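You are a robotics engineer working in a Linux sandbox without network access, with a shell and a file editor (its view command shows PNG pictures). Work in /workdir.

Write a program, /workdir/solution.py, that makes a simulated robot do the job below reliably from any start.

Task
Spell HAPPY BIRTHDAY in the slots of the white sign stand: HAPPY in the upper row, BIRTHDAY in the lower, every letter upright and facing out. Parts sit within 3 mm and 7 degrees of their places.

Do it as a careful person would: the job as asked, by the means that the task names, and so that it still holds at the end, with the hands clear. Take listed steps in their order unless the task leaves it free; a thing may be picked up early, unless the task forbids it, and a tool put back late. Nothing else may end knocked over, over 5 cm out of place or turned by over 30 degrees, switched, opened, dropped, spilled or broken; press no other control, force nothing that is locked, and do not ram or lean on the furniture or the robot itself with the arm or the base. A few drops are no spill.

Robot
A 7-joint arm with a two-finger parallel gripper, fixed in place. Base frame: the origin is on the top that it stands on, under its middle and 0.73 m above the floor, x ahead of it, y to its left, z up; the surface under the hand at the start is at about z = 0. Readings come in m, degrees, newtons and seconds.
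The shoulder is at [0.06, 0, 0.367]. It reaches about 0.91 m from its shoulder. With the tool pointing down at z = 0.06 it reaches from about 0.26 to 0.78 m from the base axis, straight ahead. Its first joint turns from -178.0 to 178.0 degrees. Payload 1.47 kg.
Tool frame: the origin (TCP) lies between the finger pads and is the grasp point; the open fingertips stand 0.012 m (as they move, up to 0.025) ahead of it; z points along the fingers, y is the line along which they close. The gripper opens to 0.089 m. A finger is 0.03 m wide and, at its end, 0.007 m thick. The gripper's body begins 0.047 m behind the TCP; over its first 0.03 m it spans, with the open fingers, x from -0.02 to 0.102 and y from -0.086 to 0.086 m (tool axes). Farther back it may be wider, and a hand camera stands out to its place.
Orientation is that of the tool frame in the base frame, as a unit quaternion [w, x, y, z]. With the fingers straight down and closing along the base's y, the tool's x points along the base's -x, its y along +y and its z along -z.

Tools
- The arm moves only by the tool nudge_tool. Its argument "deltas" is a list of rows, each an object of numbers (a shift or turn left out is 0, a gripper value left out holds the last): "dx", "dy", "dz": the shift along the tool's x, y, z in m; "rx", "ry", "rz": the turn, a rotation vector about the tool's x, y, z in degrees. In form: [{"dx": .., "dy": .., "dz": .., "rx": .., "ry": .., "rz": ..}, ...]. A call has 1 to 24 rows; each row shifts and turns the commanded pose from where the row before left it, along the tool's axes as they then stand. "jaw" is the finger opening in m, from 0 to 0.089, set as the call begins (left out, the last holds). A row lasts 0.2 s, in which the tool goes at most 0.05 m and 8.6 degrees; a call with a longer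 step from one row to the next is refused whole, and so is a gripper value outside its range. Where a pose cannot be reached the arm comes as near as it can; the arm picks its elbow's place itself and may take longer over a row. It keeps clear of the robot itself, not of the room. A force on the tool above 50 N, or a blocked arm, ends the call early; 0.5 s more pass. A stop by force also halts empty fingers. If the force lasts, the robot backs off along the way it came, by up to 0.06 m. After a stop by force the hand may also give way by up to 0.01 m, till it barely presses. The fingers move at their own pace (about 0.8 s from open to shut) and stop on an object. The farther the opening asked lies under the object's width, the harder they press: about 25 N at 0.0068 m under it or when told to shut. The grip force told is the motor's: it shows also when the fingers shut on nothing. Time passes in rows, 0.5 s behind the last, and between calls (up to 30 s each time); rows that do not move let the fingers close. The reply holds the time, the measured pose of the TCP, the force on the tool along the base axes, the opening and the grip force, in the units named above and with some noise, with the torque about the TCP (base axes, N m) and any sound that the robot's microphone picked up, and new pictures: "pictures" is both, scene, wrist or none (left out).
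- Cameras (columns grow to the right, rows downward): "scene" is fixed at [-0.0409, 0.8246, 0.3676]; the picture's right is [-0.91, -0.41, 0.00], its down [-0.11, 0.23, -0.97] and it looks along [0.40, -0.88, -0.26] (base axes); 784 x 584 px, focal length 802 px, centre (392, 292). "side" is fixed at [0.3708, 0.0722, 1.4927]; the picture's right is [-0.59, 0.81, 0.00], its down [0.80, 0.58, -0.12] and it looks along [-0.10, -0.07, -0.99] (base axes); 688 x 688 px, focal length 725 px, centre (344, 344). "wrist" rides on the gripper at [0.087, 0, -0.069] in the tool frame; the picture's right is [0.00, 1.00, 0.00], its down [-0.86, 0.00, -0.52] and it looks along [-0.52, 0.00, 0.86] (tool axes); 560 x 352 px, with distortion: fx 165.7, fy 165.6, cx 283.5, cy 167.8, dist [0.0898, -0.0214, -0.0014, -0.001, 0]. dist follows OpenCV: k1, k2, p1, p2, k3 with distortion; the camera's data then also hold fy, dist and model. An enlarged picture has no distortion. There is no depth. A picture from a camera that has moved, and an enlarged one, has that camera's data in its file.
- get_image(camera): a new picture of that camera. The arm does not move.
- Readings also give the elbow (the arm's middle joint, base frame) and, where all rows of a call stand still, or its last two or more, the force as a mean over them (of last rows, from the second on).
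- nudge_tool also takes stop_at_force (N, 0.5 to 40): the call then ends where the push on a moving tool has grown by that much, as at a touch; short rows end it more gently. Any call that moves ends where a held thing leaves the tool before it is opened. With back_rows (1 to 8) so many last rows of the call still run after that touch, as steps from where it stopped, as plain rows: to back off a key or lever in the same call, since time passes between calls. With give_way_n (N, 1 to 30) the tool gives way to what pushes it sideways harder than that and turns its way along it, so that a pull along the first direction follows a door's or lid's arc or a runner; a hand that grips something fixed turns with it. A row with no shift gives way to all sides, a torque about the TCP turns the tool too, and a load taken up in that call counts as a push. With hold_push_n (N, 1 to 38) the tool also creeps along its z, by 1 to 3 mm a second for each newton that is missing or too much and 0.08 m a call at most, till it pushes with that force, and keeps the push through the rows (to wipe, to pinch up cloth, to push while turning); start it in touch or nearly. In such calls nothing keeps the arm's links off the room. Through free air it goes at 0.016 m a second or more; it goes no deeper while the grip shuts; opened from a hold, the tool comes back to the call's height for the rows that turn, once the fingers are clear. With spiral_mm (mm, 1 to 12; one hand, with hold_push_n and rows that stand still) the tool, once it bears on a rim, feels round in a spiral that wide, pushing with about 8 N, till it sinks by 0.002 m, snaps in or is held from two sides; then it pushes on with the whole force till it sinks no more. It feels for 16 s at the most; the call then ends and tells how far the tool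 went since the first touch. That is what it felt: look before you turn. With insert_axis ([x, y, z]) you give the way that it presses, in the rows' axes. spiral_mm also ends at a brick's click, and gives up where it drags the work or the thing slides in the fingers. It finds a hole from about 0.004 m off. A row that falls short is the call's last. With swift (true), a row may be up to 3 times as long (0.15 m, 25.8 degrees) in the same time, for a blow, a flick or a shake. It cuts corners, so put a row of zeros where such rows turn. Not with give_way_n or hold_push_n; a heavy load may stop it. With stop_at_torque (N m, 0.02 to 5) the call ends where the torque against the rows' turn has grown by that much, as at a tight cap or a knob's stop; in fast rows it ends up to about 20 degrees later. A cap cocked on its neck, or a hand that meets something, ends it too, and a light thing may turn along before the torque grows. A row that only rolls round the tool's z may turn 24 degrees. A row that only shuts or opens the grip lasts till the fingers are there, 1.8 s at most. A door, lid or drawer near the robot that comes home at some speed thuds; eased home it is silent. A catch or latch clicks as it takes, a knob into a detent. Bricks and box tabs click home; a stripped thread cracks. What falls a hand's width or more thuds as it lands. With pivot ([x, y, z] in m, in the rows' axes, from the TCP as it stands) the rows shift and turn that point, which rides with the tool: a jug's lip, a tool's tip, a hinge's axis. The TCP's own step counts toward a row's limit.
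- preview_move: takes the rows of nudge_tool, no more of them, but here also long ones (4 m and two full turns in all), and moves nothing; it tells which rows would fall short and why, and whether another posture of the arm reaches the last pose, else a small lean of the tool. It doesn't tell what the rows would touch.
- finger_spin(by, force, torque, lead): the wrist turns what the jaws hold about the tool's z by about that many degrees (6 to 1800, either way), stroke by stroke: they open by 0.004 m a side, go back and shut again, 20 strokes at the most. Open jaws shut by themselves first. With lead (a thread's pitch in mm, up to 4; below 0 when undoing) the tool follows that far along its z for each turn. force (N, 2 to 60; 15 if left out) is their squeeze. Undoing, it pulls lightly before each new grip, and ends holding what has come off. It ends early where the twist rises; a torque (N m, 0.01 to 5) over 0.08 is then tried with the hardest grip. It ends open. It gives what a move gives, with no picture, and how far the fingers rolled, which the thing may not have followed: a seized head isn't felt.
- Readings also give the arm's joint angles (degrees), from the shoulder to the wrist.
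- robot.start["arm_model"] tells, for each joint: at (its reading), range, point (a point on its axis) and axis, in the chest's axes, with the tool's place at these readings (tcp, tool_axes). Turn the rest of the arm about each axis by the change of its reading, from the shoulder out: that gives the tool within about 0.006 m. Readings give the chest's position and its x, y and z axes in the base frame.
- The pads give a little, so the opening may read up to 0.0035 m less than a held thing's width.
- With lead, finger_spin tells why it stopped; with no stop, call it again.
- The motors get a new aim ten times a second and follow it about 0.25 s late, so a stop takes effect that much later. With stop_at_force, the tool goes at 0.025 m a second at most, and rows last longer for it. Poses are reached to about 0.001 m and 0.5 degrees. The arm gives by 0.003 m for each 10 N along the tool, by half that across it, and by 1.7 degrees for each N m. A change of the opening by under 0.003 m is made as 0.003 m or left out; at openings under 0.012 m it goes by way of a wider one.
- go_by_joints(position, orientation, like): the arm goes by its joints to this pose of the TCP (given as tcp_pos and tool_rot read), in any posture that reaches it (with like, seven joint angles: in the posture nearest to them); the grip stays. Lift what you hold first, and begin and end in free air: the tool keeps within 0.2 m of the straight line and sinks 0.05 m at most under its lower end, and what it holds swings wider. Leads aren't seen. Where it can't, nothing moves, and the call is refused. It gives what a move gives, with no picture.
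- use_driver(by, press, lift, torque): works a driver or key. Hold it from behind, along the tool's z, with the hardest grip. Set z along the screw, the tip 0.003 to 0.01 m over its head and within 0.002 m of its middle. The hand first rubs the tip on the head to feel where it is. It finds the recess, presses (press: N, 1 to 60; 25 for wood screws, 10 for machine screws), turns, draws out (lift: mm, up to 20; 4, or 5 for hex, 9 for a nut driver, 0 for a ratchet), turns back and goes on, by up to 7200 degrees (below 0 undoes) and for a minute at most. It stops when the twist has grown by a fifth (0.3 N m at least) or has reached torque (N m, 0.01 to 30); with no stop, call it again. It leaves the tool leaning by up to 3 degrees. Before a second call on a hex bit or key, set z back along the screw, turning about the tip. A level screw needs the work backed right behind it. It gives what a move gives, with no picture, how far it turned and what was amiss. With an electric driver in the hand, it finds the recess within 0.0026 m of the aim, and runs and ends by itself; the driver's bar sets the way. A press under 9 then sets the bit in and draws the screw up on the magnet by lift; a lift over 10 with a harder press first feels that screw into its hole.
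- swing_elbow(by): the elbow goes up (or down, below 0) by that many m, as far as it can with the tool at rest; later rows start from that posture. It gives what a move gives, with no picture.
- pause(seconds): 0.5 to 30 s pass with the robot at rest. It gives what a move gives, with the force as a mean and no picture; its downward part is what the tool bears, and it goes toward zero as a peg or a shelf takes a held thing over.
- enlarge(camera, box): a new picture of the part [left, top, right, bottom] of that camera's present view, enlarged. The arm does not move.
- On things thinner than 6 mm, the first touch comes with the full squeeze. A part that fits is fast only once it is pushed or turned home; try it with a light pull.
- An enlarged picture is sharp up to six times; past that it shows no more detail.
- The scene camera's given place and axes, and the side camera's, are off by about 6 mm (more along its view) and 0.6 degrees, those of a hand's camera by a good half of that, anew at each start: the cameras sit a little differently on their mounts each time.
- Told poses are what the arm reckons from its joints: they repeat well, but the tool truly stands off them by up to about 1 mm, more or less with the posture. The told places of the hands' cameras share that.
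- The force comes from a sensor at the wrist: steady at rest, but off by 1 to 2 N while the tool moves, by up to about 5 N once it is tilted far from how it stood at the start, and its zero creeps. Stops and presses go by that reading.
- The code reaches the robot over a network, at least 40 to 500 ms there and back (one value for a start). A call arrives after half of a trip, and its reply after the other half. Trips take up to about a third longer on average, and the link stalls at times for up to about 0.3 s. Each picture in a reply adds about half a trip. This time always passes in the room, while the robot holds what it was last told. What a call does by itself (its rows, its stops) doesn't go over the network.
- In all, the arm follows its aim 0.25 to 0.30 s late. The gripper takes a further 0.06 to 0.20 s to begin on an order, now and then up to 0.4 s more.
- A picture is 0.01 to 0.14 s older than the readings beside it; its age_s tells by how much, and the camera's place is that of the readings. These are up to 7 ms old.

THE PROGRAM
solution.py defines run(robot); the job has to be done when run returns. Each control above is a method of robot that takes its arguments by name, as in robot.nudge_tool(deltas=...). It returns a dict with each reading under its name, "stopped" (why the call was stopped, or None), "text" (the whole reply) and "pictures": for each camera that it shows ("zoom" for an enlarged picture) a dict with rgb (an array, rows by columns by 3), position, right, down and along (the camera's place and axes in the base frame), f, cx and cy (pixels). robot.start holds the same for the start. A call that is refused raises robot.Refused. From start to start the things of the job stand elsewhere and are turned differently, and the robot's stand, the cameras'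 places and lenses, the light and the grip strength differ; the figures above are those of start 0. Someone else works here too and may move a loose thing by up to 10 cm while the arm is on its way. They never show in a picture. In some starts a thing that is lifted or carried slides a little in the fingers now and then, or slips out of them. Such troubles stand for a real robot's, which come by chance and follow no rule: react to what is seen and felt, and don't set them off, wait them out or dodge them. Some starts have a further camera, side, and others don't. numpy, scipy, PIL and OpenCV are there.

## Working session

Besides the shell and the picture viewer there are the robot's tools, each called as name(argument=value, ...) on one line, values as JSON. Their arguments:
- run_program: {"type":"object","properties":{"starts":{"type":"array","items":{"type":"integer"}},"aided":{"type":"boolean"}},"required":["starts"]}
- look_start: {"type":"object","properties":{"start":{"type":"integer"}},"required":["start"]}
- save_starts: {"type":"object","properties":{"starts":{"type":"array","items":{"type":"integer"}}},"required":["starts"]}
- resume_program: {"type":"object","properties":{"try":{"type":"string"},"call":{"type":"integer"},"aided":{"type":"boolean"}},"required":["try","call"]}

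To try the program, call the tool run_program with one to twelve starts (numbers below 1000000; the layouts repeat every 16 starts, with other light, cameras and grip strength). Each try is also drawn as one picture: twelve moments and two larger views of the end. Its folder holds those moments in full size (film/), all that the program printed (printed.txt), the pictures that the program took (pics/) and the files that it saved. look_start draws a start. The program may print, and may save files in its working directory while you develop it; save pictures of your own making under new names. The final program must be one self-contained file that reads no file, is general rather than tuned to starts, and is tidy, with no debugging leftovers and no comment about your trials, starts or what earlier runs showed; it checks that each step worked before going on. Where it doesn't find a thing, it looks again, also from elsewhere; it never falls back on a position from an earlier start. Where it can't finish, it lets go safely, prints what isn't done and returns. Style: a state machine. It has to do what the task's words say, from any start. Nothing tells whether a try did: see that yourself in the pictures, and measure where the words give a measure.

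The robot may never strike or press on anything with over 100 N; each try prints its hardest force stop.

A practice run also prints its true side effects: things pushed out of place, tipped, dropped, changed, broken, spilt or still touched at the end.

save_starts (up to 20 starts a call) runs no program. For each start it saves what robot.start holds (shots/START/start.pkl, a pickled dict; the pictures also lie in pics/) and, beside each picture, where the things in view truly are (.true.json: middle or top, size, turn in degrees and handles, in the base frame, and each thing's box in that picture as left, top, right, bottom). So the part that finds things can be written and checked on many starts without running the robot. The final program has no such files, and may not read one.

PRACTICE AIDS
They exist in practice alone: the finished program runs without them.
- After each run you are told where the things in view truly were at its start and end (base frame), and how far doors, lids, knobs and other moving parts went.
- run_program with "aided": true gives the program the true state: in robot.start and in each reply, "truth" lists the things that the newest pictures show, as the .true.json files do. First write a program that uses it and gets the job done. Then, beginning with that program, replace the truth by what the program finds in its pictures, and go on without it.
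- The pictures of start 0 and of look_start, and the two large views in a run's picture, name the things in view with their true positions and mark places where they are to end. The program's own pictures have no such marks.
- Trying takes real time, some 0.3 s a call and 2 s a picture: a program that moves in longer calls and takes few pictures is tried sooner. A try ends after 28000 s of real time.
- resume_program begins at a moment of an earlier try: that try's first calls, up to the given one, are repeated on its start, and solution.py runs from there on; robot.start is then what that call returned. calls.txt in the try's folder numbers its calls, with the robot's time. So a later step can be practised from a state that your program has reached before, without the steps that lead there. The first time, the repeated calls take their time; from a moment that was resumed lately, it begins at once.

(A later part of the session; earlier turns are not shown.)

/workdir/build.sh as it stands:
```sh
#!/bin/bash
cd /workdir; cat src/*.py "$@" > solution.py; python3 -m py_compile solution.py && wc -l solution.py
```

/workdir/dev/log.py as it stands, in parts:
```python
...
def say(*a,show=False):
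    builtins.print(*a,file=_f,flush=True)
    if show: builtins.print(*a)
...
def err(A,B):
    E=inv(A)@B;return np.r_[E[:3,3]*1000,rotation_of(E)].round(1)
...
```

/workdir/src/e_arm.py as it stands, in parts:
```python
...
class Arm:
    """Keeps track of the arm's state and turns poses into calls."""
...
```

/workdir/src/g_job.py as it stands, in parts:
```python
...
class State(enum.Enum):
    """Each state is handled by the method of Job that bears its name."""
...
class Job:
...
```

run_program(starts=[32,33,34,35,36,37,38,39,42,45,46,47], aided=true)

```text
start 32: the program ran to its end; ended at 784 s after 454 calls; force stops 0; side effects: none; picture: runs/023_start32/film.png
truly, at the start (base frame, m): sign stand middle [0.365, -0.072, 0.033], turned 56.0 degrees; letter tile middle [0.28, -0.416, 0.035], turned -92.0 degrees; letter tile middle [0.265, 0.147, 0.035], turned -90.0 degrees; letter tile middle [0.375, 0.333, 0.035], turned 90.0 degrees; letter tile middle [0.393, -0.359, 0.035], turned -92.0 degrees; letter tile middle [0.285, -0.293, 0.035], turned -92.0 degrees; letter tile middle [0.388, -0.483, 0.035], turned -92.0 degrees; letter tile middle [0.265, 0.271, 0.035], turned -90.0 degrees; letter tile middle [0.375, 0.209, 0.035], turned -90.0 degrees; letter tile middle [0.265, 0.333, 0.035], turned 90.0 degrees; letter tile middle [0.375, 0.147, 0.035], turned -90.0 degrees; letter tile middle [0.39, -0.421, 0.035], turned -92.0 degrees; letter tile middle [0.278, -0.478, 0.035], turned -92.0 degrees; letter tile middle [0.375, 0.271, 0.035], turned -90.0 degrees; favour jar lid middle [0.565, 0.0, 0.081], turned 90.0 degrees; favour jar middle [0.565, 0.0, 0.043], turned 90.0 degrees
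truly, at the end (base frame, m): sign stand middle [0.365, -0.072, 0.033], turned 56.0 degrees; letter tile middle [0.301, -0.113, 0.08], turned 55.0 degrees; letter tile middle [0.32, -0.084, 0.08], turned 56.0 degrees; letter tile middle [0.36, -0.026, 0.08], turned 55.0 degrees; letter tile middle [0.341, -0.055, 0.08], turned 55.0 degrees; letter tile middle [0.38, 0.003, 0.08], turned 56.0 degrees; letter tile middle [0.322, -0.191, 0.038], turned 55.0 degrees; letter tile middle [0.342, -0.162, 0.038], turned 56.0 degrees; letter tile middle [0.361, -0.132, 0.038], turned 56.0 degrees; letter tile middle [0.381, -0.104, 0.038], turned 55.0 degrees; letter tile middle [0.401, -0.075, 0.038], turned 56.0 degrees; letter tile middle [0.42, -0.046, 0.038], turned 56.0 degrees; letter tile middle [0.441, -0.017, 0.038], turned 55.0 degrees; letter tile middle [0.46, 0.012, 0.038], turned 56.0 degrees; favour jar lid middle [0.565, 0.0, 0.081], turned 90.0 degrees; favour jar middle [0.565, 0.0, 0.043], turned 90.0 degrees
  !! 143 pick 3 Dropped the tile has slipped out of the fingers [0.27 0.33 0.19]
PICK: the tile has slipped out of the fingers
  !! 195 put_down 3 Dropped the tile has slipped out of the fingers [0.44 0.33 0.14]
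PUT_DOWN: the tile has slipped out of the fingers
end 454 784.4 13 [2]

start 33: the program ran to its end; ended at 1022 s after 578 calls; force stops 0; side effects: none; picture: runs/023_start33/film.png
truly, at the start (base frame, m): sign stand middle [0.433, 0.049, 0.033], turned -58.0 degrees; letter tile middle [0.175, -0.261, 0.035], turned -118.0 degrees; letter tile middle [0.548, 0.172, 0.035], turned -136.0 degrees; letter tile middle [0.758, 0.223, 0.035], turned 44.0 degrees; letter tile middle [0.302, -0.258, 0.035], turned -118.0 degrees; letter tile middle [0.234, -0.152, 0.035], turned -118.0 degrees; letter tile middle [0.242, -0.367, 0.035], turned -118.0 degrees; letter tile middle [0.637, 0.259, 0.035], turned -136.0 degrees; letter tile middle [0.669, 0.137, 0.035], turned -136.0 degrees; letter tile middle [0.681, 0.302, 0.035], turned 44.0 degrees; letter tile middle [0.625, 0.093, 0.035], turned -136.0 degrees; letter tile middle [0.272, -0.313, 0.035], turned -118.0 degrees; letter tile middle [0.146, -0.315, 0.035], turned -118.0 degrees; letter tile middle [0.713, 0.18, 0.035], turned -136.0 degrees; favour jar lid middle [0.647, -0.152, 0.081], turned 45.0 degrees; spare letter middle [0.331, -0.204, 0.035], turned -118.0 degrees
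truly, at the end (base frame, m): sign stand middle [0.433, 0.049, 0.033], turned -58.0 degrees; letter tile middle [0.423, 0.124, 0.08], turned -58.0 degrees; letter tile middle [0.453, -0.042, 0.038], turned -58.0 degrees; letter tile middle [0.478, 0.035, 0.08], turned -58.0 degrees; letter tile middle [0.459, 0.064, 0.08], turned -59.0 degrees; letter tile middle [0.496, 0.005, 0.08], turned -58.0 degrees; letter tile middle [0.343, 0.136, 0.038], turned -58.0 degrees; letter tile middle [0.361, 0.107, 0.038], turned -58.0 degrees; letter tile middle [0.379, 0.077, 0.038], turned -58.0 degrees; letter tile middle [0.398, 0.048, 0.038], turned -58.0 degrees; letter tile middle [0.417, 0.017, 0.038], turned -58.0 degrees; letter tile middle [0.434, -0.012, 0.038], turned -58.0 degrees; letter tile middle [0.44, 0.094, 0.08], turned -58.0 degrees; letter tile middle [0.472, -0.072, 0.038], turned -58.0 degrees; spare letter middle [0.331, -0.204, 0.035], turned -118.0 degrees; spare letter middle [0.205, -0.206, 0.035], turned -118.0 degrees
  !! 62 insert 0 Dropped the tile has slipped out of the fingers [0.34 0.13 0.14]
INSERT: the tile has slipped out of the fingers
  !! 412 carry 11 Dropped the tile has slipped out of the fingers [0.52 0.05 0.2 ]
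CARRY: the tile has slipped out of the fingers
  !! 461 put_down 11 Dropped the tile has slipped out of the fingers [ 0.3  -0.39  0.19]
PUT_DOWN: the tile has slipped out of the fingers
end 578 1021.5 13 [1, 2]

start 34: the program ran to its end; ended at 819 s after 416 calls; force stops 0; side effects: none; picture: runs/023_start34/film.png
truly, at the start (base frame, m): sign stand middle [0.311, -0.068, 0.033], turned -8.0 degrees; letter tile middle [0.273, -0.462, 0.035], turned -91.0 degrees; letter tile middle [0.284, 0.08, 0.035], turned -82.0 degrees; letter tile middle [0.368, 0.28, 0.035], turned 98.0 degrees; letter tile middle [0.384, -0.402, 0.035], turned -91.0 degrees; letter tile middle [0.276, -0.338, 0.035], turned -91.0 degrees; letter tile middle [0.382, -0.526, 0.035], turned -91.0 degrees; letter tile middle [0.267, 0.203, 0.035], turned -82.0 degrees; letter tile middle [0.384, 0.157, 0.035], turned -82.0 degrees; letter tile middle [0.259, 0.265, 0.035], turned 98.0 degrees; letter tile middle [0.393, 0.095, 0.035], turned -82.0 degrees; letter tile middle [0.383, -0.464, 0.035], turned -91.0 degrees; letter tile middle [0.272, -0.524, 0.035], turned -91.0 degrees; letter tile middle [0.376, 0.218, 0.035], turned -82.0 degrees; favour jar lid middle [0.565, -0.05, 0.081], turned 90.0 degrees; favour jar middle [0.565, -0.05, 0.043], turned 90.0 degrees
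truly, at the end (base frame, m): sign stand middle [0.311, -0.068, 0.033], turned -8.0 degrees; letter tile middle [0.247, -0.028, 0.08], turned -9.0 degrees; letter tile middle [0.393, -0.112, 0.038], turned -8.0 degrees; letter tile middle [0.35, -0.044, 0.08], turned -8.0 degrees; letter tile middle [0.316, -0.038, 0.08], turned -9.0 degrees; letter tile middle [0.385, -0.049, 0.08], turned -9.0 degrees; letter tile middle [0.186, -0.081, 0.038], turned -9.0 degrees; letter tile middle [0.22, -0.086, 0.038], turned -9.0 degrees; letter tile middle [0.255, -0.09, 0.038], turned -8.0 degrees; letter tile middle [0.289, -0.096, 0.038], turned -8.0 degrees; letter tile middle [0.324, -0.101, 0.038], turned -9.0 degrees; letter tile middle [0.359, -0.106, 0.038], turned -9.0 degrees; letter tile middle [0.281, -0.033, 0.08], turned -8.0 degrees; letter tile middle [0.428, -0.117, 0.038], turned -9.0 degrees; spare letter middle [0.386, -0.34, 0.035], turned -91.0 degrees; favour jar lid middle [0.565, -0.05, 0.081], turned 90.0 degrees
  !! 70 pick 1 Dropped the tile has slipped out of the fingers [0.27 0.2  0.19]
PICK: the tile has slipped out of the fingers
end 416 818.3 13 [1]

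start 35: the program ran to its end; ended at 710 s after 412 calls; force stops 0; side effects: none; picture: runs/023_start35/film.png
truly, at the start (base frame, m): sign stand middle [0.291, -0.173, 0.033], turned -89.0 degrees; letter tile middle [0.265, -0.511, 0.035], turned -90.0 degrees; letter tile middle [0.265, 0.047, 0.035], turned -90.0 degrees; letter tile middle [0.375, 0.233, 0.035], turned 90.0 degrees; letter tile middle [0.375, -0.449, 0.035], turned -90.0 degrees; letter tile middle [0.265, -0.387, 0.035], turned -90.0 degrees; letter tile middle [0.375, -0.573, 0.035], turned -90.0 degrees; letter tile middle [0.265, 0.171, 0.035], turned -90.0 degrees; letter tile middle [0.375, 0.109, 0.035], turned -90.0 degrees; letter tile middle [0.265, 0.233, 0.035], turned 90.0 degrees; letter tile middle [0.375, 0.047, 0.035], turned -90.0 degrees; letter tile middle [0.375, -0.511, 0.035], turned -90.0 degrees; letter tile middle [0.265, -0.573, 0.035], turned -90.0 degrees; letter tile middle [0.375, 0.171, 0.035], turned -90.0 degrees; spare letter middle [0.265, -0.449, 0.035], turned -90.0 degrees; right letter board middle [0.345, -0.48, 0.01], turned -90.0 degrees
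truly, at the end (base frame, m): sign stand middle [0.291, -0.173, 0.033], turned -89.0 degrees; letter tile middle [0.319, -0.102, 0.08], turned -89.0 degrees; letter tile middle [0.32, -0.137, 0.08], turned -89.0 degrees; letter tile middle [0.321, -0.207, 0.08], turned -89.0 degrees; letter tile middle [0.321, -0.172, 0.08], turned -89.0 degrees; letter tile middle [0.322, -0.242, 0.08], turned -89.0 degrees; letter tile middle [0.257, -0.05, 0.038], turned -89.0 degrees; letter tile middle [0.258, -0.086, 0.038], turned -89.0 degrees; letter tile middle [0.259, -0.121, 0.038], turned -89.0 degrees; letter tile middle [0.259, -0.156, 0.038], turned -89.0 degrees; letter tile middle [0.26, -0.191, 0.038], turned -89.0 degrees; letter tile middle [0.261, -0.226, 0.038], turned -89.0 degrees; letter tile middle [0.262, -0.261, 0.038], turned -89.0 degrees; letter tile middle [0.262, -0.295, 0.038], turned -89.0 degrees; spare letter middle [0.375, -0.387, 0.035], turned -90.0 degrees; favour jar lid middle [0.565, -0.1, 0.081], turned 90.0 degrees
end 412 709.6 13 []

start 36: the program ran to its end; ended at 793 s after 480 calls; force stops 0; side effects: none; picture: runs/023_start36/film.png
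truly, at the start (base frame, m): sign stand middle [0.219, -0.168, 0.033], turned -94.0 degrees; letter tile middle [0.31, -0.515, 0.035], turned -91.0 degrees; letter tile middle [0.265, 0.047, 0.035], turned -90.0 degrees; letter tile middle [0.375, 0.233, 0.035], turned 90.0 degrees; letter tile middle [0.42, -0.454, 0.035], turned -91.0 degrees; letter tile middle [0.311, -0.391, 0.035], turned -91.0 degrees; letter tile middle [0.419, -0.578, 0.035], turned -91.0 degrees; letter tile middle [0.265, 0.171, 0.035], turned -90.0 degrees; letter tile middle [0.375, 0.109, 0.035], turned -90.0 degrees; letter tile middle [0.265, 0.233, 0.035], turned 90.0 degrees; letter tile middle [0.375, 0.047, 0.035], turned -90.0 degrees; letter tile middle [0.42, -0.516, 0.035], turned -91.0 degrees; letter tile middle [0.309, -0.577, 0.035], turned -91.0 degrees; letter tile middle [0.375, 0.171, 0.035], turned -90.0 degrees; spare letter middle [0.421, -0.392, 0.035], turned -91.0 degrees; favour jar lid middle [0.565, -0.1, 0.081], turned 90.0 degrees
truly, at the end (base frame, m): sign stand middle [0.219, -0.168, 0.033], turned -94.0 degrees; letter tile middle [0.253, -0.1, 0.08], turned -93.0 degrees; letter tile middle [0.182, -0.254, 0.038], turned -93.0 degrees; letter tile middle [0.247, -0.205, 0.08], turned -94.0 degrees; letter tile middle [0.249, -0.17, 0.08], turned -94.0 degrees; letter tile middle [0.244, -0.239, 0.08], turned -94.0 degrees; letter tile middle [0.196, -0.043, 0.038], turned -93.0 degrees; letter tile middle [0.193, -0.079, 0.038], turned -94.0 degrees; letter tile middle [0.191, -0.114, 0.038], turned -94.0 degrees; letter tile middle [0.189, -0.148, 0.038], turned -94.0 degrees; letter tile middle [0.187, -0.184, 0.038], turned -94.0 degrees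; letter tile middle [0.184, -0.219, 0.038], turned -94.0 degrees; letter tile middle [0.251, -0.135, 0.08], turned -94.0 degrees; letter tile middle [0.18, -0.288, 0.038], turned -93.0 degrees; spare letter middle [0.265, 0.109, 0.035], turned -90.0 degrees; spare letter middle [0.421, -0.392, 0.035], turned -91.0 degrees
  !! 127 insert 0 Setback the B does not go into its slot [ 0.19 -0.04  0.14]
INSERT: the B does not go into its slot
end 480 792.8 13 [1]

start 37: the program ran to its end; ended at 626 s after 383 calls; force stops 0; side effects: none; picture: runs/023_start37/film.png
truly, at the start (base frame, m): sign stand middle [0.224, 0.289, 0.033], turned -90.0 degrees; letter tile middle [0.299, -0.053, 0.035], turned -99.0 degrees; letter tile middle [0.265, 0.497, 0.035], turned -90.0 degrees; letter tile middle [0.375, 0.683, 0.035], turned 90.0 degrees; letter tile middle [0.417, -0.01, 0.035], turned -99.0 degrees; letter tile middle [0.319, 0.069, 0.035], turned -99.0 degrees; letter tile middle [0.397, -0.132, 0.035], turned -99.0 degrees; letter tile middle [0.265, 0.621, 0.035], turned -90.0 degrees; letter tile middle [0.375, 0.559, 0.035], turned -90.0 degrees; letter tile middle [0.265, 0.683, 0.035], turned 90.0 degrees; letter tile middle [0.375, 0.497, 0.035], turned -90.0 degrees; letter tile middle [0.407, -0.071, 0.035], turned -99.0 degrees; letter tile middle [0.288, -0.114, 0.035], turned -99.0 degrees; letter tile middle [0.375, 0.621, 0.035], turned -90.0 degrees; spare letter middle [0.427, 0.051, 0.035], turned -99.0 degrees; spare letter middle [0.309, 0.008, 0.035], turned -99.0 degrees
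truly, at the end (base frame, m): sign stand middle [0.224, 0.289, 0.033], turned -90.0 degrees; letter tile middle [0.254, 0.36, 0.08], turned -90.0 degrees; letter tile middle [0.194, 0.201, 0.038], turned -90.0 degrees; letter tile middle [0.254, 0.255, 0.08], turned -90.0 degrees; letter tile middle [0.255, 0.289, 0.08], turned -90.0 degrees; letter tile middle [0.255, 0.219, 0.08], turned -90.0 degrees; letter tile middle [0.193, 0.412, 0.038], turned -91.0 degrees; letter tile middle [0.193, 0.377, 0.038], turned -91.0 degrees; letter tile middle [0.193, 0.342, 0.038], turned -91.0 degrees; letter tile middle [0.193, 0.307, 0.038], turned -90.0 degrees; letter tile middle [0.194, 0.272, 0.038], turned -90.0 degrees; letter tile middle [0.193, 0.237, 0.038], turned -90.0 degrees; letter tile middle [0.254, 0.325, 0.08], turned -90.0 degrees; letter tile middle [0.193, 0.167, 0.038], turned -90.0 degrees; spare letter middle [0.265, 0.559, 0.035], turned -90.0 degrees; spare letter middle [0.309, 0.008, 0.035], turned -99.0 degrees
end 383 626.0 13 []

start 38: the program ran to its end; ended at 785 s after 464 calls; force stops 0; side effects: none; picture: runs/023_start38/film.png
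truly, at the start (base frame, m): sign stand middle [0.331, -0.068, 0.033], turned -95.0 degrees; letter tile middle [0.282, -0.41, 0.035], turned -88.0 degrees; letter tile middle [0.269, 0.147, 0.035], turned -91.0 degrees; letter tile middle [0.382, 0.332, 0.035], turned 89.0 degrees; letter tile middle [0.391, -0.345, 0.035], turned -88.0 degrees; letter tile middle [0.279, -0.286, 0.035], turned -88.0 degrees; letter tile middle [0.394, -0.469, 0.035], turned -88.0 degrees; letter tile middle [0.271, 0.271, 0.035], turned -91.0 degrees; letter tile middle [0.38, 0.208, 0.035], turned -91.0 degrees; letter tile middle [0.272, 0.333, 0.035], turned 89.0 degrees; letter tile middle [0.379, 0.146, 0.035], turned -91.0 degrees; letter tile middle [0.392, -0.407, 0.035], turned -88.0 degrees; letter tile middle [0.284, -0.472, 0.035], turned -88.0 degrees; letter tile middle [0.381, 0.27, 0.035], turned -91.0 degrees; favour jar lid middle [0.565, 0.0, 0.081], turned 90.0 degrees; favour jar middle [0.565, 0.0, 0.043], turned 90.0 degrees
truly, at the end (base frame, m): sign stand middle [0.331, -0.068, 0.033], turned -95.0 degrees; letter tile middle [0.368, -0.001, 0.08], turned -95.0 degrees; letter tile middle [0.364, -0.036, 0.08], turned -95.0 degrees; letter tile middle [0.358, -0.106, 0.08], turned -95.0 degrees; letter tile middle [0.361, -0.071, 0.08], turned -95.0 degrees; letter tile middle [0.355, -0.14, 0.08], turned -95.0 degrees; letter tile middle [0.311, 0.057, 0.038], turned -96.0 degrees; letter tile middle [0.309, 0.022, 0.038], turned -96.0 degrees; letter tile middle [0.305, -0.013, 0.038], turned -95.0 degrees; letter tile middle [0.302, -0.048, 0.038], turned -95.0 degrees; letter tile middle [0.299, -0.083, 0.038], turned -95.0 degrees; letter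 tile middle [0.296, -0.117, 0.038], turned -96.0 degrees; letter tile middle [0.293, -0.152, 0.038], turned -95.0 degrees; letter tile middle [0.289, -0.187, 0.038], turned -95.0 degrees; favour jar lid middle [0.565, 0.0, 0.081], turned 90.0 degrees; spare letter middle [0.389, -0.283, 0.035], turned -88.0 degrees
  !! 172 carry 5 Dropped the tile has slipped out of the fingers [ 0.39 -0.41  0.19]
CARRY: the tile has slipped out of the fingers
  !! 220 put_down 5 Dropped the tile has slipped out of the fingers [0.45 0.24 0.19]
PUT_DOWN: the tile has slipped out of the fingers
end 464 784.4 13 [2]

start 39: the program ran to its end; ended at 613 s after 362 calls; force stops 0; side effects: none; picture: runs/023_start39/film.png
truly, at the start (base frame, m): sign stand middle [0.239, -0.223, 0.033], turned -95.0 degrees; letter tile middle [0.268, -0.576, 0.035], turned -88.0 degrees; letter tile middle [0.291, 0.0, 0.035], turned -90.0 degrees; letter tile middle [0.401, 0.186, 0.035], turned 90.0 degrees; letter tile middle [0.375, -0.51, 0.035], turned -88.0 degrees; letter tile middle [0.263, -0.452, 0.035], turned -88.0 degrees; letter tile middle [0.38, -0.634, 0.035], turned -88.0 degrees; letter tile middle [0.291, 0.124, 0.035], turned -90.0 degrees; letter tile middle [0.401, 0.062, 0.035], turned -90.0 degrees; letter tile middle [0.291, 0.186, 0.035], turned 90.0 degrees; letter tile middle [0.401, 0.0, 0.035], turned -90.0 degrees; letter tile middle [0.378, -0.572, 0.035], turned -88.0 degrees; letter tile middle [0.27, -0.638, 0.035], turned -88.0 degrees; letter tile middle [0.401, 0.124, 0.035], turned -90.0 degrees; spare letter middle [0.265, -0.514, 0.035], turned -88.0 degrees; right letter board middle [0.346, -0.542, 0.01], turned -88.0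 degrees
truly, at the end (base frame, m): sign stand middle [0.239, -0.223, 0.033], turned -95.0 degrees; letter tile middle [0.276, -0.156, 0.08], turned -96.0 degrees; letter tile middle [0.273, -0.191, 0.08], turned -95.0 degrees; letter tile middle [0.266, -0.261, 0.08], turned -95.0 degrees; letter tile middle [0.27, -0.226, 0.08], turned -96.0 degrees; letter tile middle [0.262, -0.295, 0.08], turned -95.0 degrees; letter tile middle [0.22, -0.098, 0.038], turned -96.0 degrees; letter tile middle [0.217, -0.133, 0.038], turned -96.0 degrees; letter tile middle [0.214, -0.168, 0.038], turned -96.0 degrees; letter tile middle [0.211, -0.203, 0.038], turned -95.0 degrees; letter tile middle [0.207, -0.237, 0.038], turned -95.0 degrees; letter tile middle [0.203, -0.272, 0.038], turned -95.0 degrees; letter tile middle [0.201, -0.307, 0.038], turned -96.0 degrees; letter tile middle [0.197, -0.341, 0.038], turned -95.0 degrees; spare letter middle [0.265, -0.514, 0.035], turned -88.0 degrees; spare letter middle [0.372, -0.448, 0.035], turned -88.0 degrees
end 362 612.7 13 []

start 42: the program ran to its end; ended at 608 s after 375 calls; force stops 0; side effects: none; picture: runs/023_start42/film.png
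truly, at the start (base frame, m): sign stand middle [0.261, -0.3, 0.033], turned -28.0 degrees; letter tile middle [0.282, -0.625, 0.035], turned -113.0 degrees; letter tile middle [0.324, -0.112, 0.037], turned -82.0 degrees; letter tile middle [0.408, 0.087, 0.04], turned 98.0 degrees; letter tile middle [0.407, -0.611, 0.035], turned -113.0 degrees; letter tile middle [0.33, -0.511, 0.035], turned -113.0 degrees; letter tile middle [0.359, -0.725, 0.035], turned -113.0 degrees; letter tile middle [0.307, 0.011, 0.037], turned -82.0 degrees; letter tile middle [0.424, -0.036, 0.04], turned -82.0 degrees; letter tile middle [0.299, 0.073, 0.037], turned 98.0 degrees; letter tile middle [0.433, -0.097, 0.04], turned -82.0 degrees; letter tile middle [0.383, -0.668, 0.035], turned -113.0 degrees; letter tile middle [0.258, -0.682, 0.035], turned -113.0 degrees; letter tile middle [0.416, 0.026, 0.04], turned -82.0 degrees; favour jar lid middle [0.565, -0.25, 0.081], turned 90.0 degrees; kraft party bag middle [0.582, -0.099, 0.06]
truly, at the end (base frame, m): sign stand middle [0.261, -0.3, 0.033], turned -28.0 degrees; letter tile middle [0.213, -0.24, 0.08], turned -28.0 degrees; letter tile middle [0.243, -0.257, 0.08], turned -28.0 degrees; letter tile middle [0.306, -0.289, 0.08], turned -28.0 degrees; letter tile middle [0.274, -0.273, 0.08], turned -28.0 degrees; letter tile middle [0.337, -0.305, 0.08], turned -27.0 degrees; letter tile middle [0.137, -0.27, 0.038], turned -28.0 degrees; letter tile middle [0.169, -0.286, 0.038], turned -28.0 degrees; letter tile middle [0.199, -0.303, 0.038], turned -28.0 degrees; letter tile middle [0.231, -0.319, 0.038], turned -28.0 degrees; letter tile middle [0.262, -0.335, 0.038], turned -28.0 degrees; letter tile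 middle [0.293, -0.351, 0.038], turned -28.0 degrees; letter tile middle [0.324, -0.368, 0.038], turned -28.0 degrees; letter tile middle [0.355, -0.383, 0.038], turned -28.0 degrees; spare letter middle [0.306, -0.568, 0.035], turned -113.0 degrees; spare letter middle [0.431, -0.553, 0.035], turned -113.0 degrees
end 375 607.3 13 []

start 45: the program ran to its end; ended at 996 s after 474 calls; force stops 0; side effects: none; picture: runs/023_start45/film.png
truly, at the start (base frame, m): sign stand middle [0.246, -0.123, 0.033], turned -87.0 degrees; letter tile middle [0.215, -0.461, 0.035], turned -90.0 degrees; letter tile middle [0.245, 0.106, 0.035], turned -88.0 degrees; letter tile middle [0.348, 0.296, 0.035], turned 92.0 degrees; letter tile middle [0.325, -0.399, 0.035], turned -90.0 degrees; letter tile middle [0.215, -0.337, 0.035], turned -90.0 degrees; letter tile middle [0.325, -0.523, 0.035], turned -90.0 degrees; letter tile middle [0.24, 0.23, 0.035], turned -88.0 degrees; letter tile middle [0.352, 0.172, 0.035], turned -88.0 degrees; letter tile middle [0.238, 0.292, 0.035], turned 92.0 degrees; letter tile middle [0.354, 0.11, 0.035], turned -88.0 degrees; letter tile middle [0.325, -0.461, 0.035], turned -90.0 degrees; letter tile middle [0.215, -0.523, 0.035], turned -90.0 degrees; letter tile middle [0.35, 0.234, 0.035], turned -88.0 degrees; spare letter middle [0.215, -0.399, 0.035], turned -90.0 degrees; spare letter middle [0.325, -0.337, 0.035], turned -90.0 degrees
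truly, at the end (base frame, m): sign stand middle [0.246, -0.123, 0.033], turned -87.0 degrees; letter tile middle [0.272, -0.052, 0.08], turned -87.0 degrees; letter tile middle [0.274, -0.087, 0.08], turned -87.0 degrees; letter tile middle [0.278, -0.157, 0.08], turned -87.0 degrees; letter tile middle [0.276, -0.122, 0.08], turned -88.0 degrees; letter tile middle [0.279, -0.191, 0.08], turned -87.0 degrees; letter tile middle [0.209, -0.002, 0.038], turned -87.0 degrees; letter tile middle [0.21, -0.037, 0.038], turned -87.0 degrees; letter tile middle [0.213, -0.073, 0.038], turned -87.0 degrees; letter tile middle [0.214, -0.107, 0.038], turned -87.0 degrees; letter tile middle [0.216, -0.143, 0.038], turned -88.0 degrees; letter tile middle [0.217, -0.177, 0.038], turned -88.0 degrees; letter tile middle [0.219, -0.212, 0.038], turned -87.0 degrees; letter tile middle [0.22, -0.247, 0.038], turned -87.0 degrees; spare letter middle [0.325, -0.337, 0.035], turned -90.0 degrees; favour jar lid middle [0.515, -0.05, 0.081], turned 90.0 degrees
  !! 132 insert 0 Setback the B does not go into its slot [0.21 0.   0.14]
INSERT: the B does not go into its slot
end 474 995.6 13 [1, 1]

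start 46: the program ran to its end; ended at 889 s after 484 calls; force stops 0; side effects: none; picture: runs/023_start46/film.png
truly, at the start (base frame, m): sign stand middle [0.285, -0.222, 0.033], turned 21.0 degrees; letter tile middle [0.301, -0.567, 0.035], turned -100.0 degrees; letter tile middle [0.279, -0.015, 0.035], turned -89.0 degrees; letter tile middle [0.386, 0.173, 0.035], turned 91.0 degrees; letter tile middle [0.42, -0.526, 0.035], turned -100.0 degrees; letter tile middle [0.323, -0.445, 0.035], turned -100.0 degrees; letter tile middle [0.398, -0.648, 0.035], turned -100.0 degrees; letter tile middle [0.277, 0.109, 0.035], turned -89.0 degrees; letter tile middle [0.388, 0.049, 0.035], turned -89.0 degrees; letter tile middle [0.276, 0.171, 0.035], turned 91.0 degrees; letter tile middle [0.389, -0.013, 0.035], turned -89.0 degrees; letter tile middle [0.409, -0.587, 0.035], turned -100.0 degrees; letter tile middle [0.29, -0.628, 0.035], turned -100.0 degrees; letter tile middle [0.387, 0.111, 0.035], turned -89.0 degrees; favour jar lid middle [0.565, -0.15, 0.081], turned 90.0 degrees; kraft party bag middle [0.565, 0.01, 0.059]
truly, at the end (base frame, m): sign stand middle [0.285, -0.222, 0.033], turned 21.0 degrees; letter tile middle [0.312, -0.245, 0.038], turned 21.0 degrees; letter tile middle [0.242, -0.207, 0.08], turned 21.0 degrees; letter tile middle [0.307, -0.182, 0.08], turned 21.0 degrees; letter tile middle [0.274, -0.194, 0.08], turned 21.0 degrees; letter tile middle [0.339, -0.169, 0.08], turned 21.0 degrees; letter tile middle [0.182, -0.295, 0.038], turned 21.0 degrees; letter tile middle [0.215, -0.282, 0.038], turned 21.0 degrees; letter tile middle [0.247, -0.27, 0.038], turned 21.0 degrees; letter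 tile middle [0.28, -0.258, 0.038], turned 21.0 degrees; letter tile middle [0.209, -0.219, 0.08], turned 21.0 degrees; letter tile middle [0.345, -0.232, 0.038], turned 21.0 degrees; letter tile middle [0.378, -0.22, 0.038], turned 21.0 degrees; letter tile middle [0.41, -0.207, 0.038], turned 21.0 degrees; spare letter middle [0.431, -0.465, 0.035], turned -100.0 degrees; spare letter middle [0.312, -0.506, 0.035], turned -100.0 degrees
  !! 343 insert 8 Setback the H does not go into its slot [ 0.21 -0.22  0.18]
INSERT: the H does not go into its slot
end 484 889.0 13 [1, 1]

start 47: the program ran to its end; ended at 794 s after 426 calls; force stops 0; side effects: none; picture: runs/023_start47/film.png
truly, at the start (base frame, m): sign stand middle [0.351, 0.078, 0.033], turned 136.0 degrees; letter tile middle [0.287, -0.256, 0.035], turned -91.0 degrees; letter tile middle [0.28, 0.287, 0.035], turned -91.0 degrees; letter tile middle [0.394, 0.47, 0.035], turned 89.0 degrees; letter tile middle [0.398, -0.196, 0.035], turned -91.0 degrees; letter tile middle [0.29, -0.132, 0.035], turned -91.0 degrees; letter tile middle [0.396, -0.32, 0.035], turned -91.0 degrees; letter tile middle [0.283, 0.411, 0.035], turned -91.0 degrees; letter tile middle [0.391, 0.346, 0.035], turned -91.0 degrees; letter tile middle [0.284, 0.473, 0.035], turned 89.0 degrees; letter tile middle [0.39, 0.284, 0.035], turned -91.0 degrees; letter tile middle [0.397, -0.258, 0.035], turned -91.0 degrees; letter tile middle [0.286, -0.318, 0.035], turned -91.0 degrees; letter tile middle [0.393, 0.408, 0.035], turned -91.0 degrees; kraft party bag middle [0.565, 0.31, 0.059]; favour jar lid middle [0.565, 0.15, 0.081], turned 90.0 degrees
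truly, at the end (base frame, m): sign stand middle [0.351, 0.078, 0.033], turned 136.0 degrees; letter tile middle [0.38, 0.007, 0.08], turned 136.0 degrees; letter tile middle [0.355, 0.032, 0.08], turned 136.0 degrees; letter tile middle [0.305, 0.081, 0.08], turned 135.0 degrees; letter tile middle [0.33, 0.056, 0.08], turned 136.0 degrees; letter tile middle [0.28, 0.105, 0.08], turned 136.0 degrees; letter tile middle [0.46, 0.015, 0.038], turned 136.0 degrees; letter tile middle [0.435, 0.039, 0.038], turned 136.0 degrees; letter tile middle [0.41, 0.063, 0.038], turned 136.0 degrees; letter tile middle [0.385, 0.088, 0.038], turned 136.0 degrees; letter tile middle [0.36, 0.112, 0.038], turned 136.0 degrees; letter tile middle [0.335, 0.137, 0.038], turned 136.0 degrees; letter tile middle [0.31, 0.161, 0.038], turned 136.0 degrees; letter tile middle [0.285, 0.185, 0.038], turned 135.0 degrees; favour jar lid middle [0.565, 0.15, 0.081], turned 90.0 degrees; favour jar middle [0.565, 0.15, 0.043], turned 90.0 degrees
end 426 793.4 13 []
```

```bash
cd /workdir; ls runs/023_start36; for s in 36 45 46; do echo == $s; awk '/INSERT/{c++} /does not go/{print c}' runs/023_start$s/log.txt; done; awk '/ PICK 0/&&!p{p=1} p&&n<34{print;n++}' runs/023_start36/log.txt | sed 's/stopped in row \([0-9]*\):.*tool got/STOP\1/' | cut -c1-170; awk '/BACK_OFF 0/&&!p{p=1} p&&n<36{print;n++}' runs/023_start36/log.txt | sed 's/stopped in row \([0-9]*\):.*tool got/STOP\1/' | cut -c1-170
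```

```text
calls.txt
film
film.png
log.pkl
log.txt
pics
printed.txt
solution.py
== 36
1
== 45
1
== 46
9
47 t 91.0 PICK 0 [-66.  18.  -3. 118.  23.  41.  93.]
    fit 21 letter 1 sup 0.94 moved [-0.2 -0.8  0.2 -1.9 -0.9  1. ] vs truth [-0.4 -0.8  0.1  0.2 -1.   0.7] 0
53 t 110.5 CARRY 0 [ -58.   43.    1.   80.   -5.   50. -143.]
59 t 128.9 INSERT 0 [ 23.  -9. -14. 168. 156. -25. 125.]
    fit 22 letter 1 sup 1.00 moved [-1.4 -0.1 -1.8  0.   3.1  0. ] vs truth [ 1.1 -0.6  0.1 -0.   3.1 -0.2] 2
    fit 23 sign 1 sup 0.98 moved [ 0.1  0.2  0.6 -0.1 -0.1  0. ] vs truth [ 0.  -0.8  0.6 -0.1 -0.1  0.5] 0
    fit 24 letter 1 sup 1.00 moved [ 0.1 -0.  -0.1  0.1  0.3 -0. ] vs truth [ 0.9 -0.4  0.1  0.   0.1  0.4] 1
    fit 25 sign 1 sup 0.88 moved [ 0.3 -0.1  0.7 -0.2 -0.2  0. ] vs truth [ 0.3 -0.9  0.7 -0.2 -0.2  0.5] 0
    fit 26 letter 1 sup 1.00 moved [ 0.   0.   0.  -0.  -0.1  0.1] vs truth [ 0.9 -1.1 -0.4 -0.5 -0.4 -0.4] 2
    fit 27 sign 1 sup 0.98 moved [-0.6 -0.2  0.9 -0.2 -0.2  0. ] vs truth [-0.3 -1.1  0.9 -0.2 -0.2  0.5] 0
    fit 28 letter 1 sup 1.00 moved [-0.2  0.   0.1 -0.  -0.  -0. ] vs truth [ 0.8 -0.7  0.1 -0.2 -0.  -0.4] 1
    fit 29 sign 1 sup 0.88 moved [ 0.5  0.4  0.6 -0.1 -0.1 -0.1] vs truth [ 0.2 -0.7  0.6 -0.1 -0.1  0.4] 0
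    75 nudge_tool STOP6 [0.1961, -0.0426, 0.0755] F [-0.3, -0.1, 0.2] T [0.0, -0.03, 0.02] 0.012
    fit 30 letter 1 sup 1.00 moved [ 0.2 -0.  -0.1 -0.   0.1 -0. ] vs truth [ 0.9 -0.6 -0.2 -0.   0.1  0.2] 1
    fit 31 sign 1 sup 0.92 moved [-0.  -0.2  0.9 -0.1 -0.1  0. ] vs truth [ 0.2 -0.9  0.9 -0.1 -0.1  0.5] 0
    fit 32 letter 1 sup 1.00 moved [-0.1  0.   0.1  0.  -0.1  0.1] vs truth [ 1.2 -1.1 -0.3 -0.5 -0.4  0.5] 2
    fit 33 sign 1 sup 0.92 moved [-0.3 -0.   0.8 -0.1 -0.1  0.1] vs truth [-0.1 -1.   0.8 -0.1 -0.1  0.6] 0
    fit 34 letter 1 sup 1.00 moved [ 0.1 -0.  -0.1  0.1  0.2 -0.1] vs truth [ 0.7 -1.  -0.4  0.1  0.2  0.4] 1
    fit 35 sign 1 sup 0.90 moved [ 0.4  0.   0.7 -0.1 -0.1 -0.1] vs truth [ 0.3 -0.9  0.7 -0.1 -0.1  0.5] 0
    fit 36 letter 1 sup 1.00 moved [ 0.  0.  0. -0.  0.  0.] vs truth [ 0.9 -1.1 -0.5 -0.2 -0.4  0.4] 2
    fit 37 sign 1 sup 0.90 moved [-0.  -0.1  0.9 -0.2 -0.2  0.1] vs truth [ 0.2 -1.   0.9 -0.2 -0.2  0.5] 0
    fit 38 letter 1 sup 1.00 moved [-0.1  0.   0.1 -0.  -0.1 -0. ] vs truth [ 1.7 -0.8 -0.2 -0.3 -0.4  0.4] 2
    fit 39 sign 1 sup 1.00 moved [ 0.1 -0.4  1.1 -0.1 -0.1 -0. ] vs truth [ 0.4 -1.4  1.1 -0.1 -0.1  0.5] 0
    96 nudge_tool STOP6 [0.1958, -0.044, 0.0753] F [0.1, 0.1, 0.3] T [0.0, 0.02, 0.01] 0.012
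    fit 40 letter 1 sup 1.00 moved [ 0.1 -0.  -0.  -0.1  0.2 -0.1] vs truth [ 1.1 -0.6  0.1 -0.1  0.1  0.2] 1
    fit 41 sign 1 sup 0.98 moved [-0.4  0.3  0.9 -0.1 -0.1 -0. ] vs truth [-0.  -1.2  0.9 -0.1 -0.1  0.5] 0
    fit 42 letter 1 sup 1.00 moved [-0.1  0.   0.1  0.  -0.   0. ] vs truth [ 1.  -0.4 -0.3 -0.3 -0.4  0.4] 2
    fit 43 sign 1 sup 0.88 moved [ 0.1  0.1  0.8 -0.1 -0.2 -0.1] vs truth [ 0.1 -1.   0.8 -0.1 -0.2  0.4] 0
    fit 44 letter 1 sup 1.00 moved [ 0.2 -0.  -0.1  0.1  0.1 -0. ] vs truth [ 0.7 -0.6  0.4 -0.2 -0.3  0.3] 2
    fit 45 sign 1 sup 0.92 moved [ 0.3  0.1  0.7 -0.2 -0.2  0. ] vs truth [ 0.4 -0.9  0.7 -0.2 -0.2  0.5] 0
    109 nudge_tool STOP7 [0.1961, -0.0408, 0.0751] F [-0.1, 0.0, 1.0] T [0.0, -0.01, 0.02] 0.012
    fit 46 letter 1 sup 1.00 moved [-0.1  0.   0.1 -0.2 -0.  -0. ] vs truth [ 0.8 -0.5 -0.4 -0.4 -0.1 -0.1] 2
    fit 47 sign 1 sup 0.92 moved [-0.5 -0.1  0.7 -0.1 -0.1  0. ] vs truth [-0.1 -1.   0.7 -0.1 -0.1  0.5] 0
    fit 48 letter 1 sup 1.00 moved [-0.1 -0.   0.   0.2 -0.  -0.1] vs truth [ 0.5 -0.5  0.1  0.2 -0.3  0.3] 2
127 t 200.2 BACK_OFF 0 [ 64. -13. -45. 170. 140. -30. 151.]
128 t 201.4 PUT_DOWN 0 [ 59. -33. -42. 168. 141. -49. 146.]
    fit 54 letter 1 sup 1.00 moved [ 1.   0.1 -1.   0.1  0.5 -0. ] vs truth [ 0.8 -0.6  0.1 -0.3  3.2  0. ] 2
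    fit 55 letter 1 sup 1.00 moved [ 1.   0.1 -4.   0.1 -0.9  0.1] vs truth [ 1.  -0.9 -0.5  0.3 -0.9 -0.2] 2
    139 nudge_tool None [0.4395, 0.2104, 0.0736] F [0.2, 0.0, 0.5] T [0.01, 0.04, 0.02] 0.012
    140 nudge_tool STOP12 [0.4395, 0.2108, 0.0672] F [0.0, 0.0, 0.9] T [-0.01, 0.02, 0.01] 0.012
142 t 228.5 CHOOSE 0 [  27.    4.    5.  140.  -18.   33. -104.]
142 t 228.5 EXAMINE 0 [  27.    4.    5.  140.  -18.   33. -104.]
    fit 59 letter 4 sup 0.94 moved [-0.1  0.   0.5  0.7 -0.9 -1.1] vs truth [-1.   0.9  0.1 -0.  -0.1 -0.4] 0
    fit 61 letter 6 sup 0.93 moved [ 0.2  0.   0.  -0.   0.1 -0. ] vs truth [-0.8  1.   0.1 -0.1  0.1 -0.4] 0
154 t 250.2 CHOOSE 0 [ 36.  24.  -2. 114.  -4.  50. -23.]
154 t 250.2 PICK 0 [ 36.  24.  -2. 114.  -4.  50. -23.]
    fit 62 letter 1 sup 0.98 moved [-0.5 -0.1  0.7 -0.  -0.7  0. ] vs truth [ 0.3 -1.1  0.8  0.1 -0.8 -0.4] 0
160 t 264.2 CARRY 0 [  20.    8.    7.  131.    8.   45. -129.]
164 t 273.7 INSERT 0 [ -43.   -4.    6.  163. -164.  -26.   41.]
    fit 63 letter 1 sup 0.95 moved [ 1.  -0.  -0.2 -0.1  0.1  0.1] vs truth [-0.6 -0.6  0.2 -0.2  0.2 -0.2] 1
    fit 64 sign 1 sup 0.92 moved [-0.8 -0.3  0.5 -0.1 -0.   0. ] vs truth [-0.6 -0.9  0.5 -0.1 -0.   0.5] 0
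    168 nudge_tool None [0.1948, -0.0396, 0.0695] F [0.0, -0.2, 0.4] T [0.01, 0.01, 0.01] 0.012
    169 nudge_tool None [0.1953, -0.0399, 0.0639] F [-0.2, 0.0, 0.4] T [0.0, -0.04, 0.01] 0.012
171 t 283.6 CHECK 0 [ -40.   -5.    3.  164. -164.  -26.   42.]
    fit 65 letter 1 sup 0.80 moved [-0.5  0.4 -0.2  0.1  2.9 -0. ] vs truth [-0.2 -0.9 -0.2  0.1  2.9 -0.5] 0
    fit 65 letter 1 sup 0.79 moved [-0.6  0.4 -0.1  0.1  3.1 -0. ] vs truth [-0.3 -0.9 -0.1  0.1  3.1 -0.5] 0
173 t 285.0 CHOOSE 0 [ -40.  -17.    5.  162. -167.  -40.   48.]
173 t 285.0 PICK 1 [ -40.  -17.    5.  162. -167.  -40.   48.]
    fit 66 letter 1 sup 0.91 moved [-0.2  0.5  0.6  0.8 -1.6 -0.2] vs truth [ 0.5  0.1  0.5  0.3 -1.6 -0.2] 0
181 t 304.8 CARRY 1 [ 39. -27.   0. 167.   1.  40. -51.]
188 t 317.8 INSERT 1 [  71.   28. -120.  167. -137.  -36.    4.]
    fit 67 letter 1 sup 0.93 moved [-0.3 -0.4  0.3 -0.5  2.1  0.1] vs truth [-0.2 -0.8  1.3 -0.5  2.1  0.7] 2
    fit 68 sign 1 sup 1.00 moved [-0.2 -0.4  0.3  0.   0.  -0.1] vs truth [-0.7 -1.3  0.3  0.   0.   0.4] 0
    192 nudge_tool STOP6 [0.1927, -0.0768, 0.0862] F [0.1, 0.3, 0.6] T [0.03, 0.04, 0.0] 0.012
    fit 69 letter 1 sup 1.00 moved [ 0.8  0.1 -1.3 -0.2  0.8  0.1] vs truth [ 0.1 -0.7 -0.1 -0.4  1.   0.4] 1
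    fit 70 sign 1 sup 1.00 moved [-0.7 -0.   0.2 -0.   0.1 -0. ] vs truth [-1.4 -1.3  0.2 -0.   0.1  0.3] 0
    197 nudge_tool None [0.1925, -0.0762, 0.0835] F [0.9, 2.0, -0.3] T [0.22, -0.02, 0.03] 0.012
    198 nudge_tool None [0.1924, -0.0763, 0.0769] F [0.1, 1.6, 1.2] T [0.13, 0.02, 0.02] 0.012
200 t 335.1 CHECK 1 [  82.   27. -126.  168. -141.  -33.   13.]
    fit 71 letter 1 sup 1.00 moved [ 0.1 -1.3  1.9 -1.8 -0.9  0. ] vs truth [-1.6 -2.   1.9 -1.8 -0.9  0.4] 0
```

```bash
cd /workdir && for s in 45 46; do echo == $s; awk '/INSERT/{k=0} {b[k++]=$0} /does not go/{for(i=0;i<k;i++)print b[i]; exit}' runs/023_start$s/log.txt | grep -v "fit.*sign" | sed 's/stopped in row \([0-9]*\):.*tool got/STOP\1/; s/moved.*vs truth//' | cut -c1-130 | head -24; done
cat >> dev/log.py <<'E'
_arrived=Arm.arrived
def _arr(s,target):
    ok=_arrived(s,target)
    if not ok and not s.stopped: say('    short',G['n'],err(target,s.tool),s.joints.round(),G['reply']['text'][:260].replace('\n',' '))
    return ok
Arm.arrived=_arr
E
cat > dev/first.py <<'E'

Job.back_off=lambda s: State.DONE
Job.check=lambda s: State.DONE
E
./build.sh dev/log.py dev/first.py
```

```text
== 45
52 t 122.4 INSERT 0 [ 24.  -5.  -3. 164. 161. -25. 126.]
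    fit 22 letter 1 sup 1.00  [ 0.6  1.3 -0.4 -0.1  0.1 -0. ] 2
    56 nudge_tool STOP6 [0.2103, -0.0002, 0.072] F [0.0, -0.1, -0.4] T [0.01, -0.01, 0.0] 0.012
    fit 24 letter 1 sup 1.00  [-0.5  1.2  0.2  0.   0.  -0.3] 2
    61 nudge_tool STOP7 [0.2098, -0.0014, 0.0717] F [-0.4, 0.0, -0.8] T [0.0, -0.01, 0.01] 0.012
    fit 26 letter 1 sup 1.00  [ 0.3 -0.  -1.6  0.1 -0.4  0.4] 2
    66 nudge_tool STOP7 [0.2098, 0.0005, 0.0716] F [0.0, -0.5, -0.8] T [0.05, 0.0, 0.0] 0.012
    fit 28 letter 1 sup 1.00  [ 0.8  0.3 -0.5 -0.1 -0.4  0.1] 2
    71 nudge_tool STOP8 [0.2108, -0.0001, 0.0732] F [-0.2, 0.1, -0.6] T [-0.02, -0.04, 0.0] 0.012
    fit 30 letter 1 sup 1.00  [ 0.5  0.9 -0.7 -0.5 -0.1  0.6] 2
    76 nudge_tool STOP7 [0.2092, -0.0006, 0.0713] F [-0.1, -0.3, -0.3] T [0.02, -0.05, 0.01] 0.012
    fit 32 letter 1 sup 1.00  [ 0.5  0.1 -0.2  0.3  0.1  0.7] 1
    81 nudge_tool STOP8 [0.209, -0.0011, 0.0702] F [-0.2, 0.2, -0.3] T [0.01, -0.02, 0.0] 0.012
    fit 34 letter 1 sup 1.00  [ 0.3  0.2 -0.4  0.2 -0.2  0.7] 2
    86 nudge_tool STOP6 [0.21, -0.0019, 0.0721] F [-0.3, 0.0, -0.1] T [-0.01, -0.04, 0.02] 0.012
    fit 36 letter 1 sup 1.00  [ 1.3  0.7 -0.8 -0.3 -0.1  0.9] 2
    91 nudge_tool STOP7 [0.2093, 0.0011, 0.0721] F [-0.1, -0.3, -0.6] T [0.02, -0.01, 0.0] 0.012
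    fit 38 letter 1 sup 1.00  [ 0.3  0.9  0.2 -0.1 -0.3  0.6] 2
    96 nudge_tool STOP6 [0.2116, -0.0008, 0.0728] F [-0.2, -0.4, -0.8] T [0.04, -0.04, 0.0] 0.012
    fit 40 letter 1 sup 1.00  [-0.4  0.3  0.5  0.1 -1.8  0.5] 2
    101 nudge_tool STOP8 [0.2089, -0.0007, 0.0711] F [0.0, -0.3, -0.6] T [-0.01, -0.04, 0.01] 0.012
    fit 42 letter 1 sup 0.96  [ 0.4  0.7 -0.7  0.3  0.9  0.6] 0
    106 nudge_tool STOP5 [0.2072, -0.0024, 0.0728] F [-0.2, 0.1, 0.3] T [0.0, -0.05, 0.01] 0.012
    fit 44 letter 1 sup 1.00  [ 0.5  0.5 -0.2 -0.1  0.   0.9] 1
== 46
263 t 506.4 INSERT 8 [-56. -25.  -0. 169.  -0.  36. -76.]
    fit 89 letter 1 sup 1.00  [-1.1 -0.6 -1.   0.1  0.4 -0.2] 2
    267 nudge_tool STOP8 [0.2101, -0.2192, 0.114] F [-0.1, -0.2, -0.3] T [0.04, -0.01, 0.0] 0.012
    fit 91 letter 1 sup 1.00  [-1.1 -0.1 -0.9  0.1 -0.1 -0.2] 1
    272 nudge_tool STOP6 [0.2116, -0.2193, 0.1151] F [0.0, -0.6, 1.0] T [0.03, -0.05, 0.0] 0.012
    fit 93 letter 1 sup 1.00  [-1.2  0.2 -0.3  0.1 -0.2 -0.2] 1
    277 nudge_tool STOP9 [0.2083, -0.2192, 0.1132] F [0.1, -0.3, -0.6] T [0.04, 0.0, 0.0] 0.012
    fit 95 letter 1 sup 1.00  [-2.1  0.2 -1.7  0.2  0.2  0.1] 2
    282 nudge_tool STOP8 [0.2099, -0.2182, 0.114] F [0.1, -0.4, 0.4] T [0.0, 0.01, 0.0] 0.012
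    fit 97 letter 1 sup 1.00  [-1.3  0.5 -0.8  0.3  0.1  0.1] 2
    287 nudge_tool STOP7 [0.2102, -0.2195, 0.1139] F [-0.2, -0.2, -0.3] T [0.03, 0.03, 0.0] 0.012
    fit 99 letter 1 sup 1.00  [-1.5 -0.1 -1.2 -0.1 -0.3 -0.4] 1
    292 nudge_tool STOP8 [0.2098, -0.2186, 0.1141] F [-0.1, -0.1, 0.0] T [0.03, 0.01, 0.01] 0.012
    fit 101 letter 1 sup 1.00  [-2.1 -0.2 -1.1  0.3 -0.5 -0.2] 1
    297 nudge_tool STOP7 [0.2127, -0.2184, 0.1149] F [0.3, -0.6, 0.2] T [0.06, -0.01, 0.0] 0.012
    fit 103 letter 1 sup 1.00  [-1.9  0.5 -0.8  0.4 -0.1 -0.2] 1
    302 nudge_tool STOP7 [0.2082, -0.2193, 0.1137] F [0.5, -0.3, -0.1] T [0.02, -0.03, 0.0] 0.012
    fit 105 letter 1 sup 1.00  [-1.2 -0.2 -0.5  0.3 -0.  -0.2] 1
    307 nudge_tool STOP7 [0.2106, -0.217, 0.1147] F [0.2, -0.2, -0.3] T [0.03, 0.0, 0.01] 0.012
    fit 107 letter 1 sup 1.00  [-1.7  0.2 -1.2  0.1 -0.3 -0.7] 1
    312 nudge_tool STOP9 [0.2102, -0.2199, 0.1131] F [0.1, -0.3, -0.2] T [0.03, -0.01, 0.0] 0.012
    fit 109 letter 1 sup 1.00  [-1.5  0.2 -1.5  0.   0.2 -0.2] 2
    317 nudge_tool STOP7 [0.2113, -0.2203, 0.1144] F [0.2, -0.2, -0.5] T [0.03, 0.0, 0.0] 0.012
    fit 111 letter 1 sup 1.00  [-1.5 -0.2 -1.3 -0.   0.1 -0.2] 2
1791 solution.py
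```

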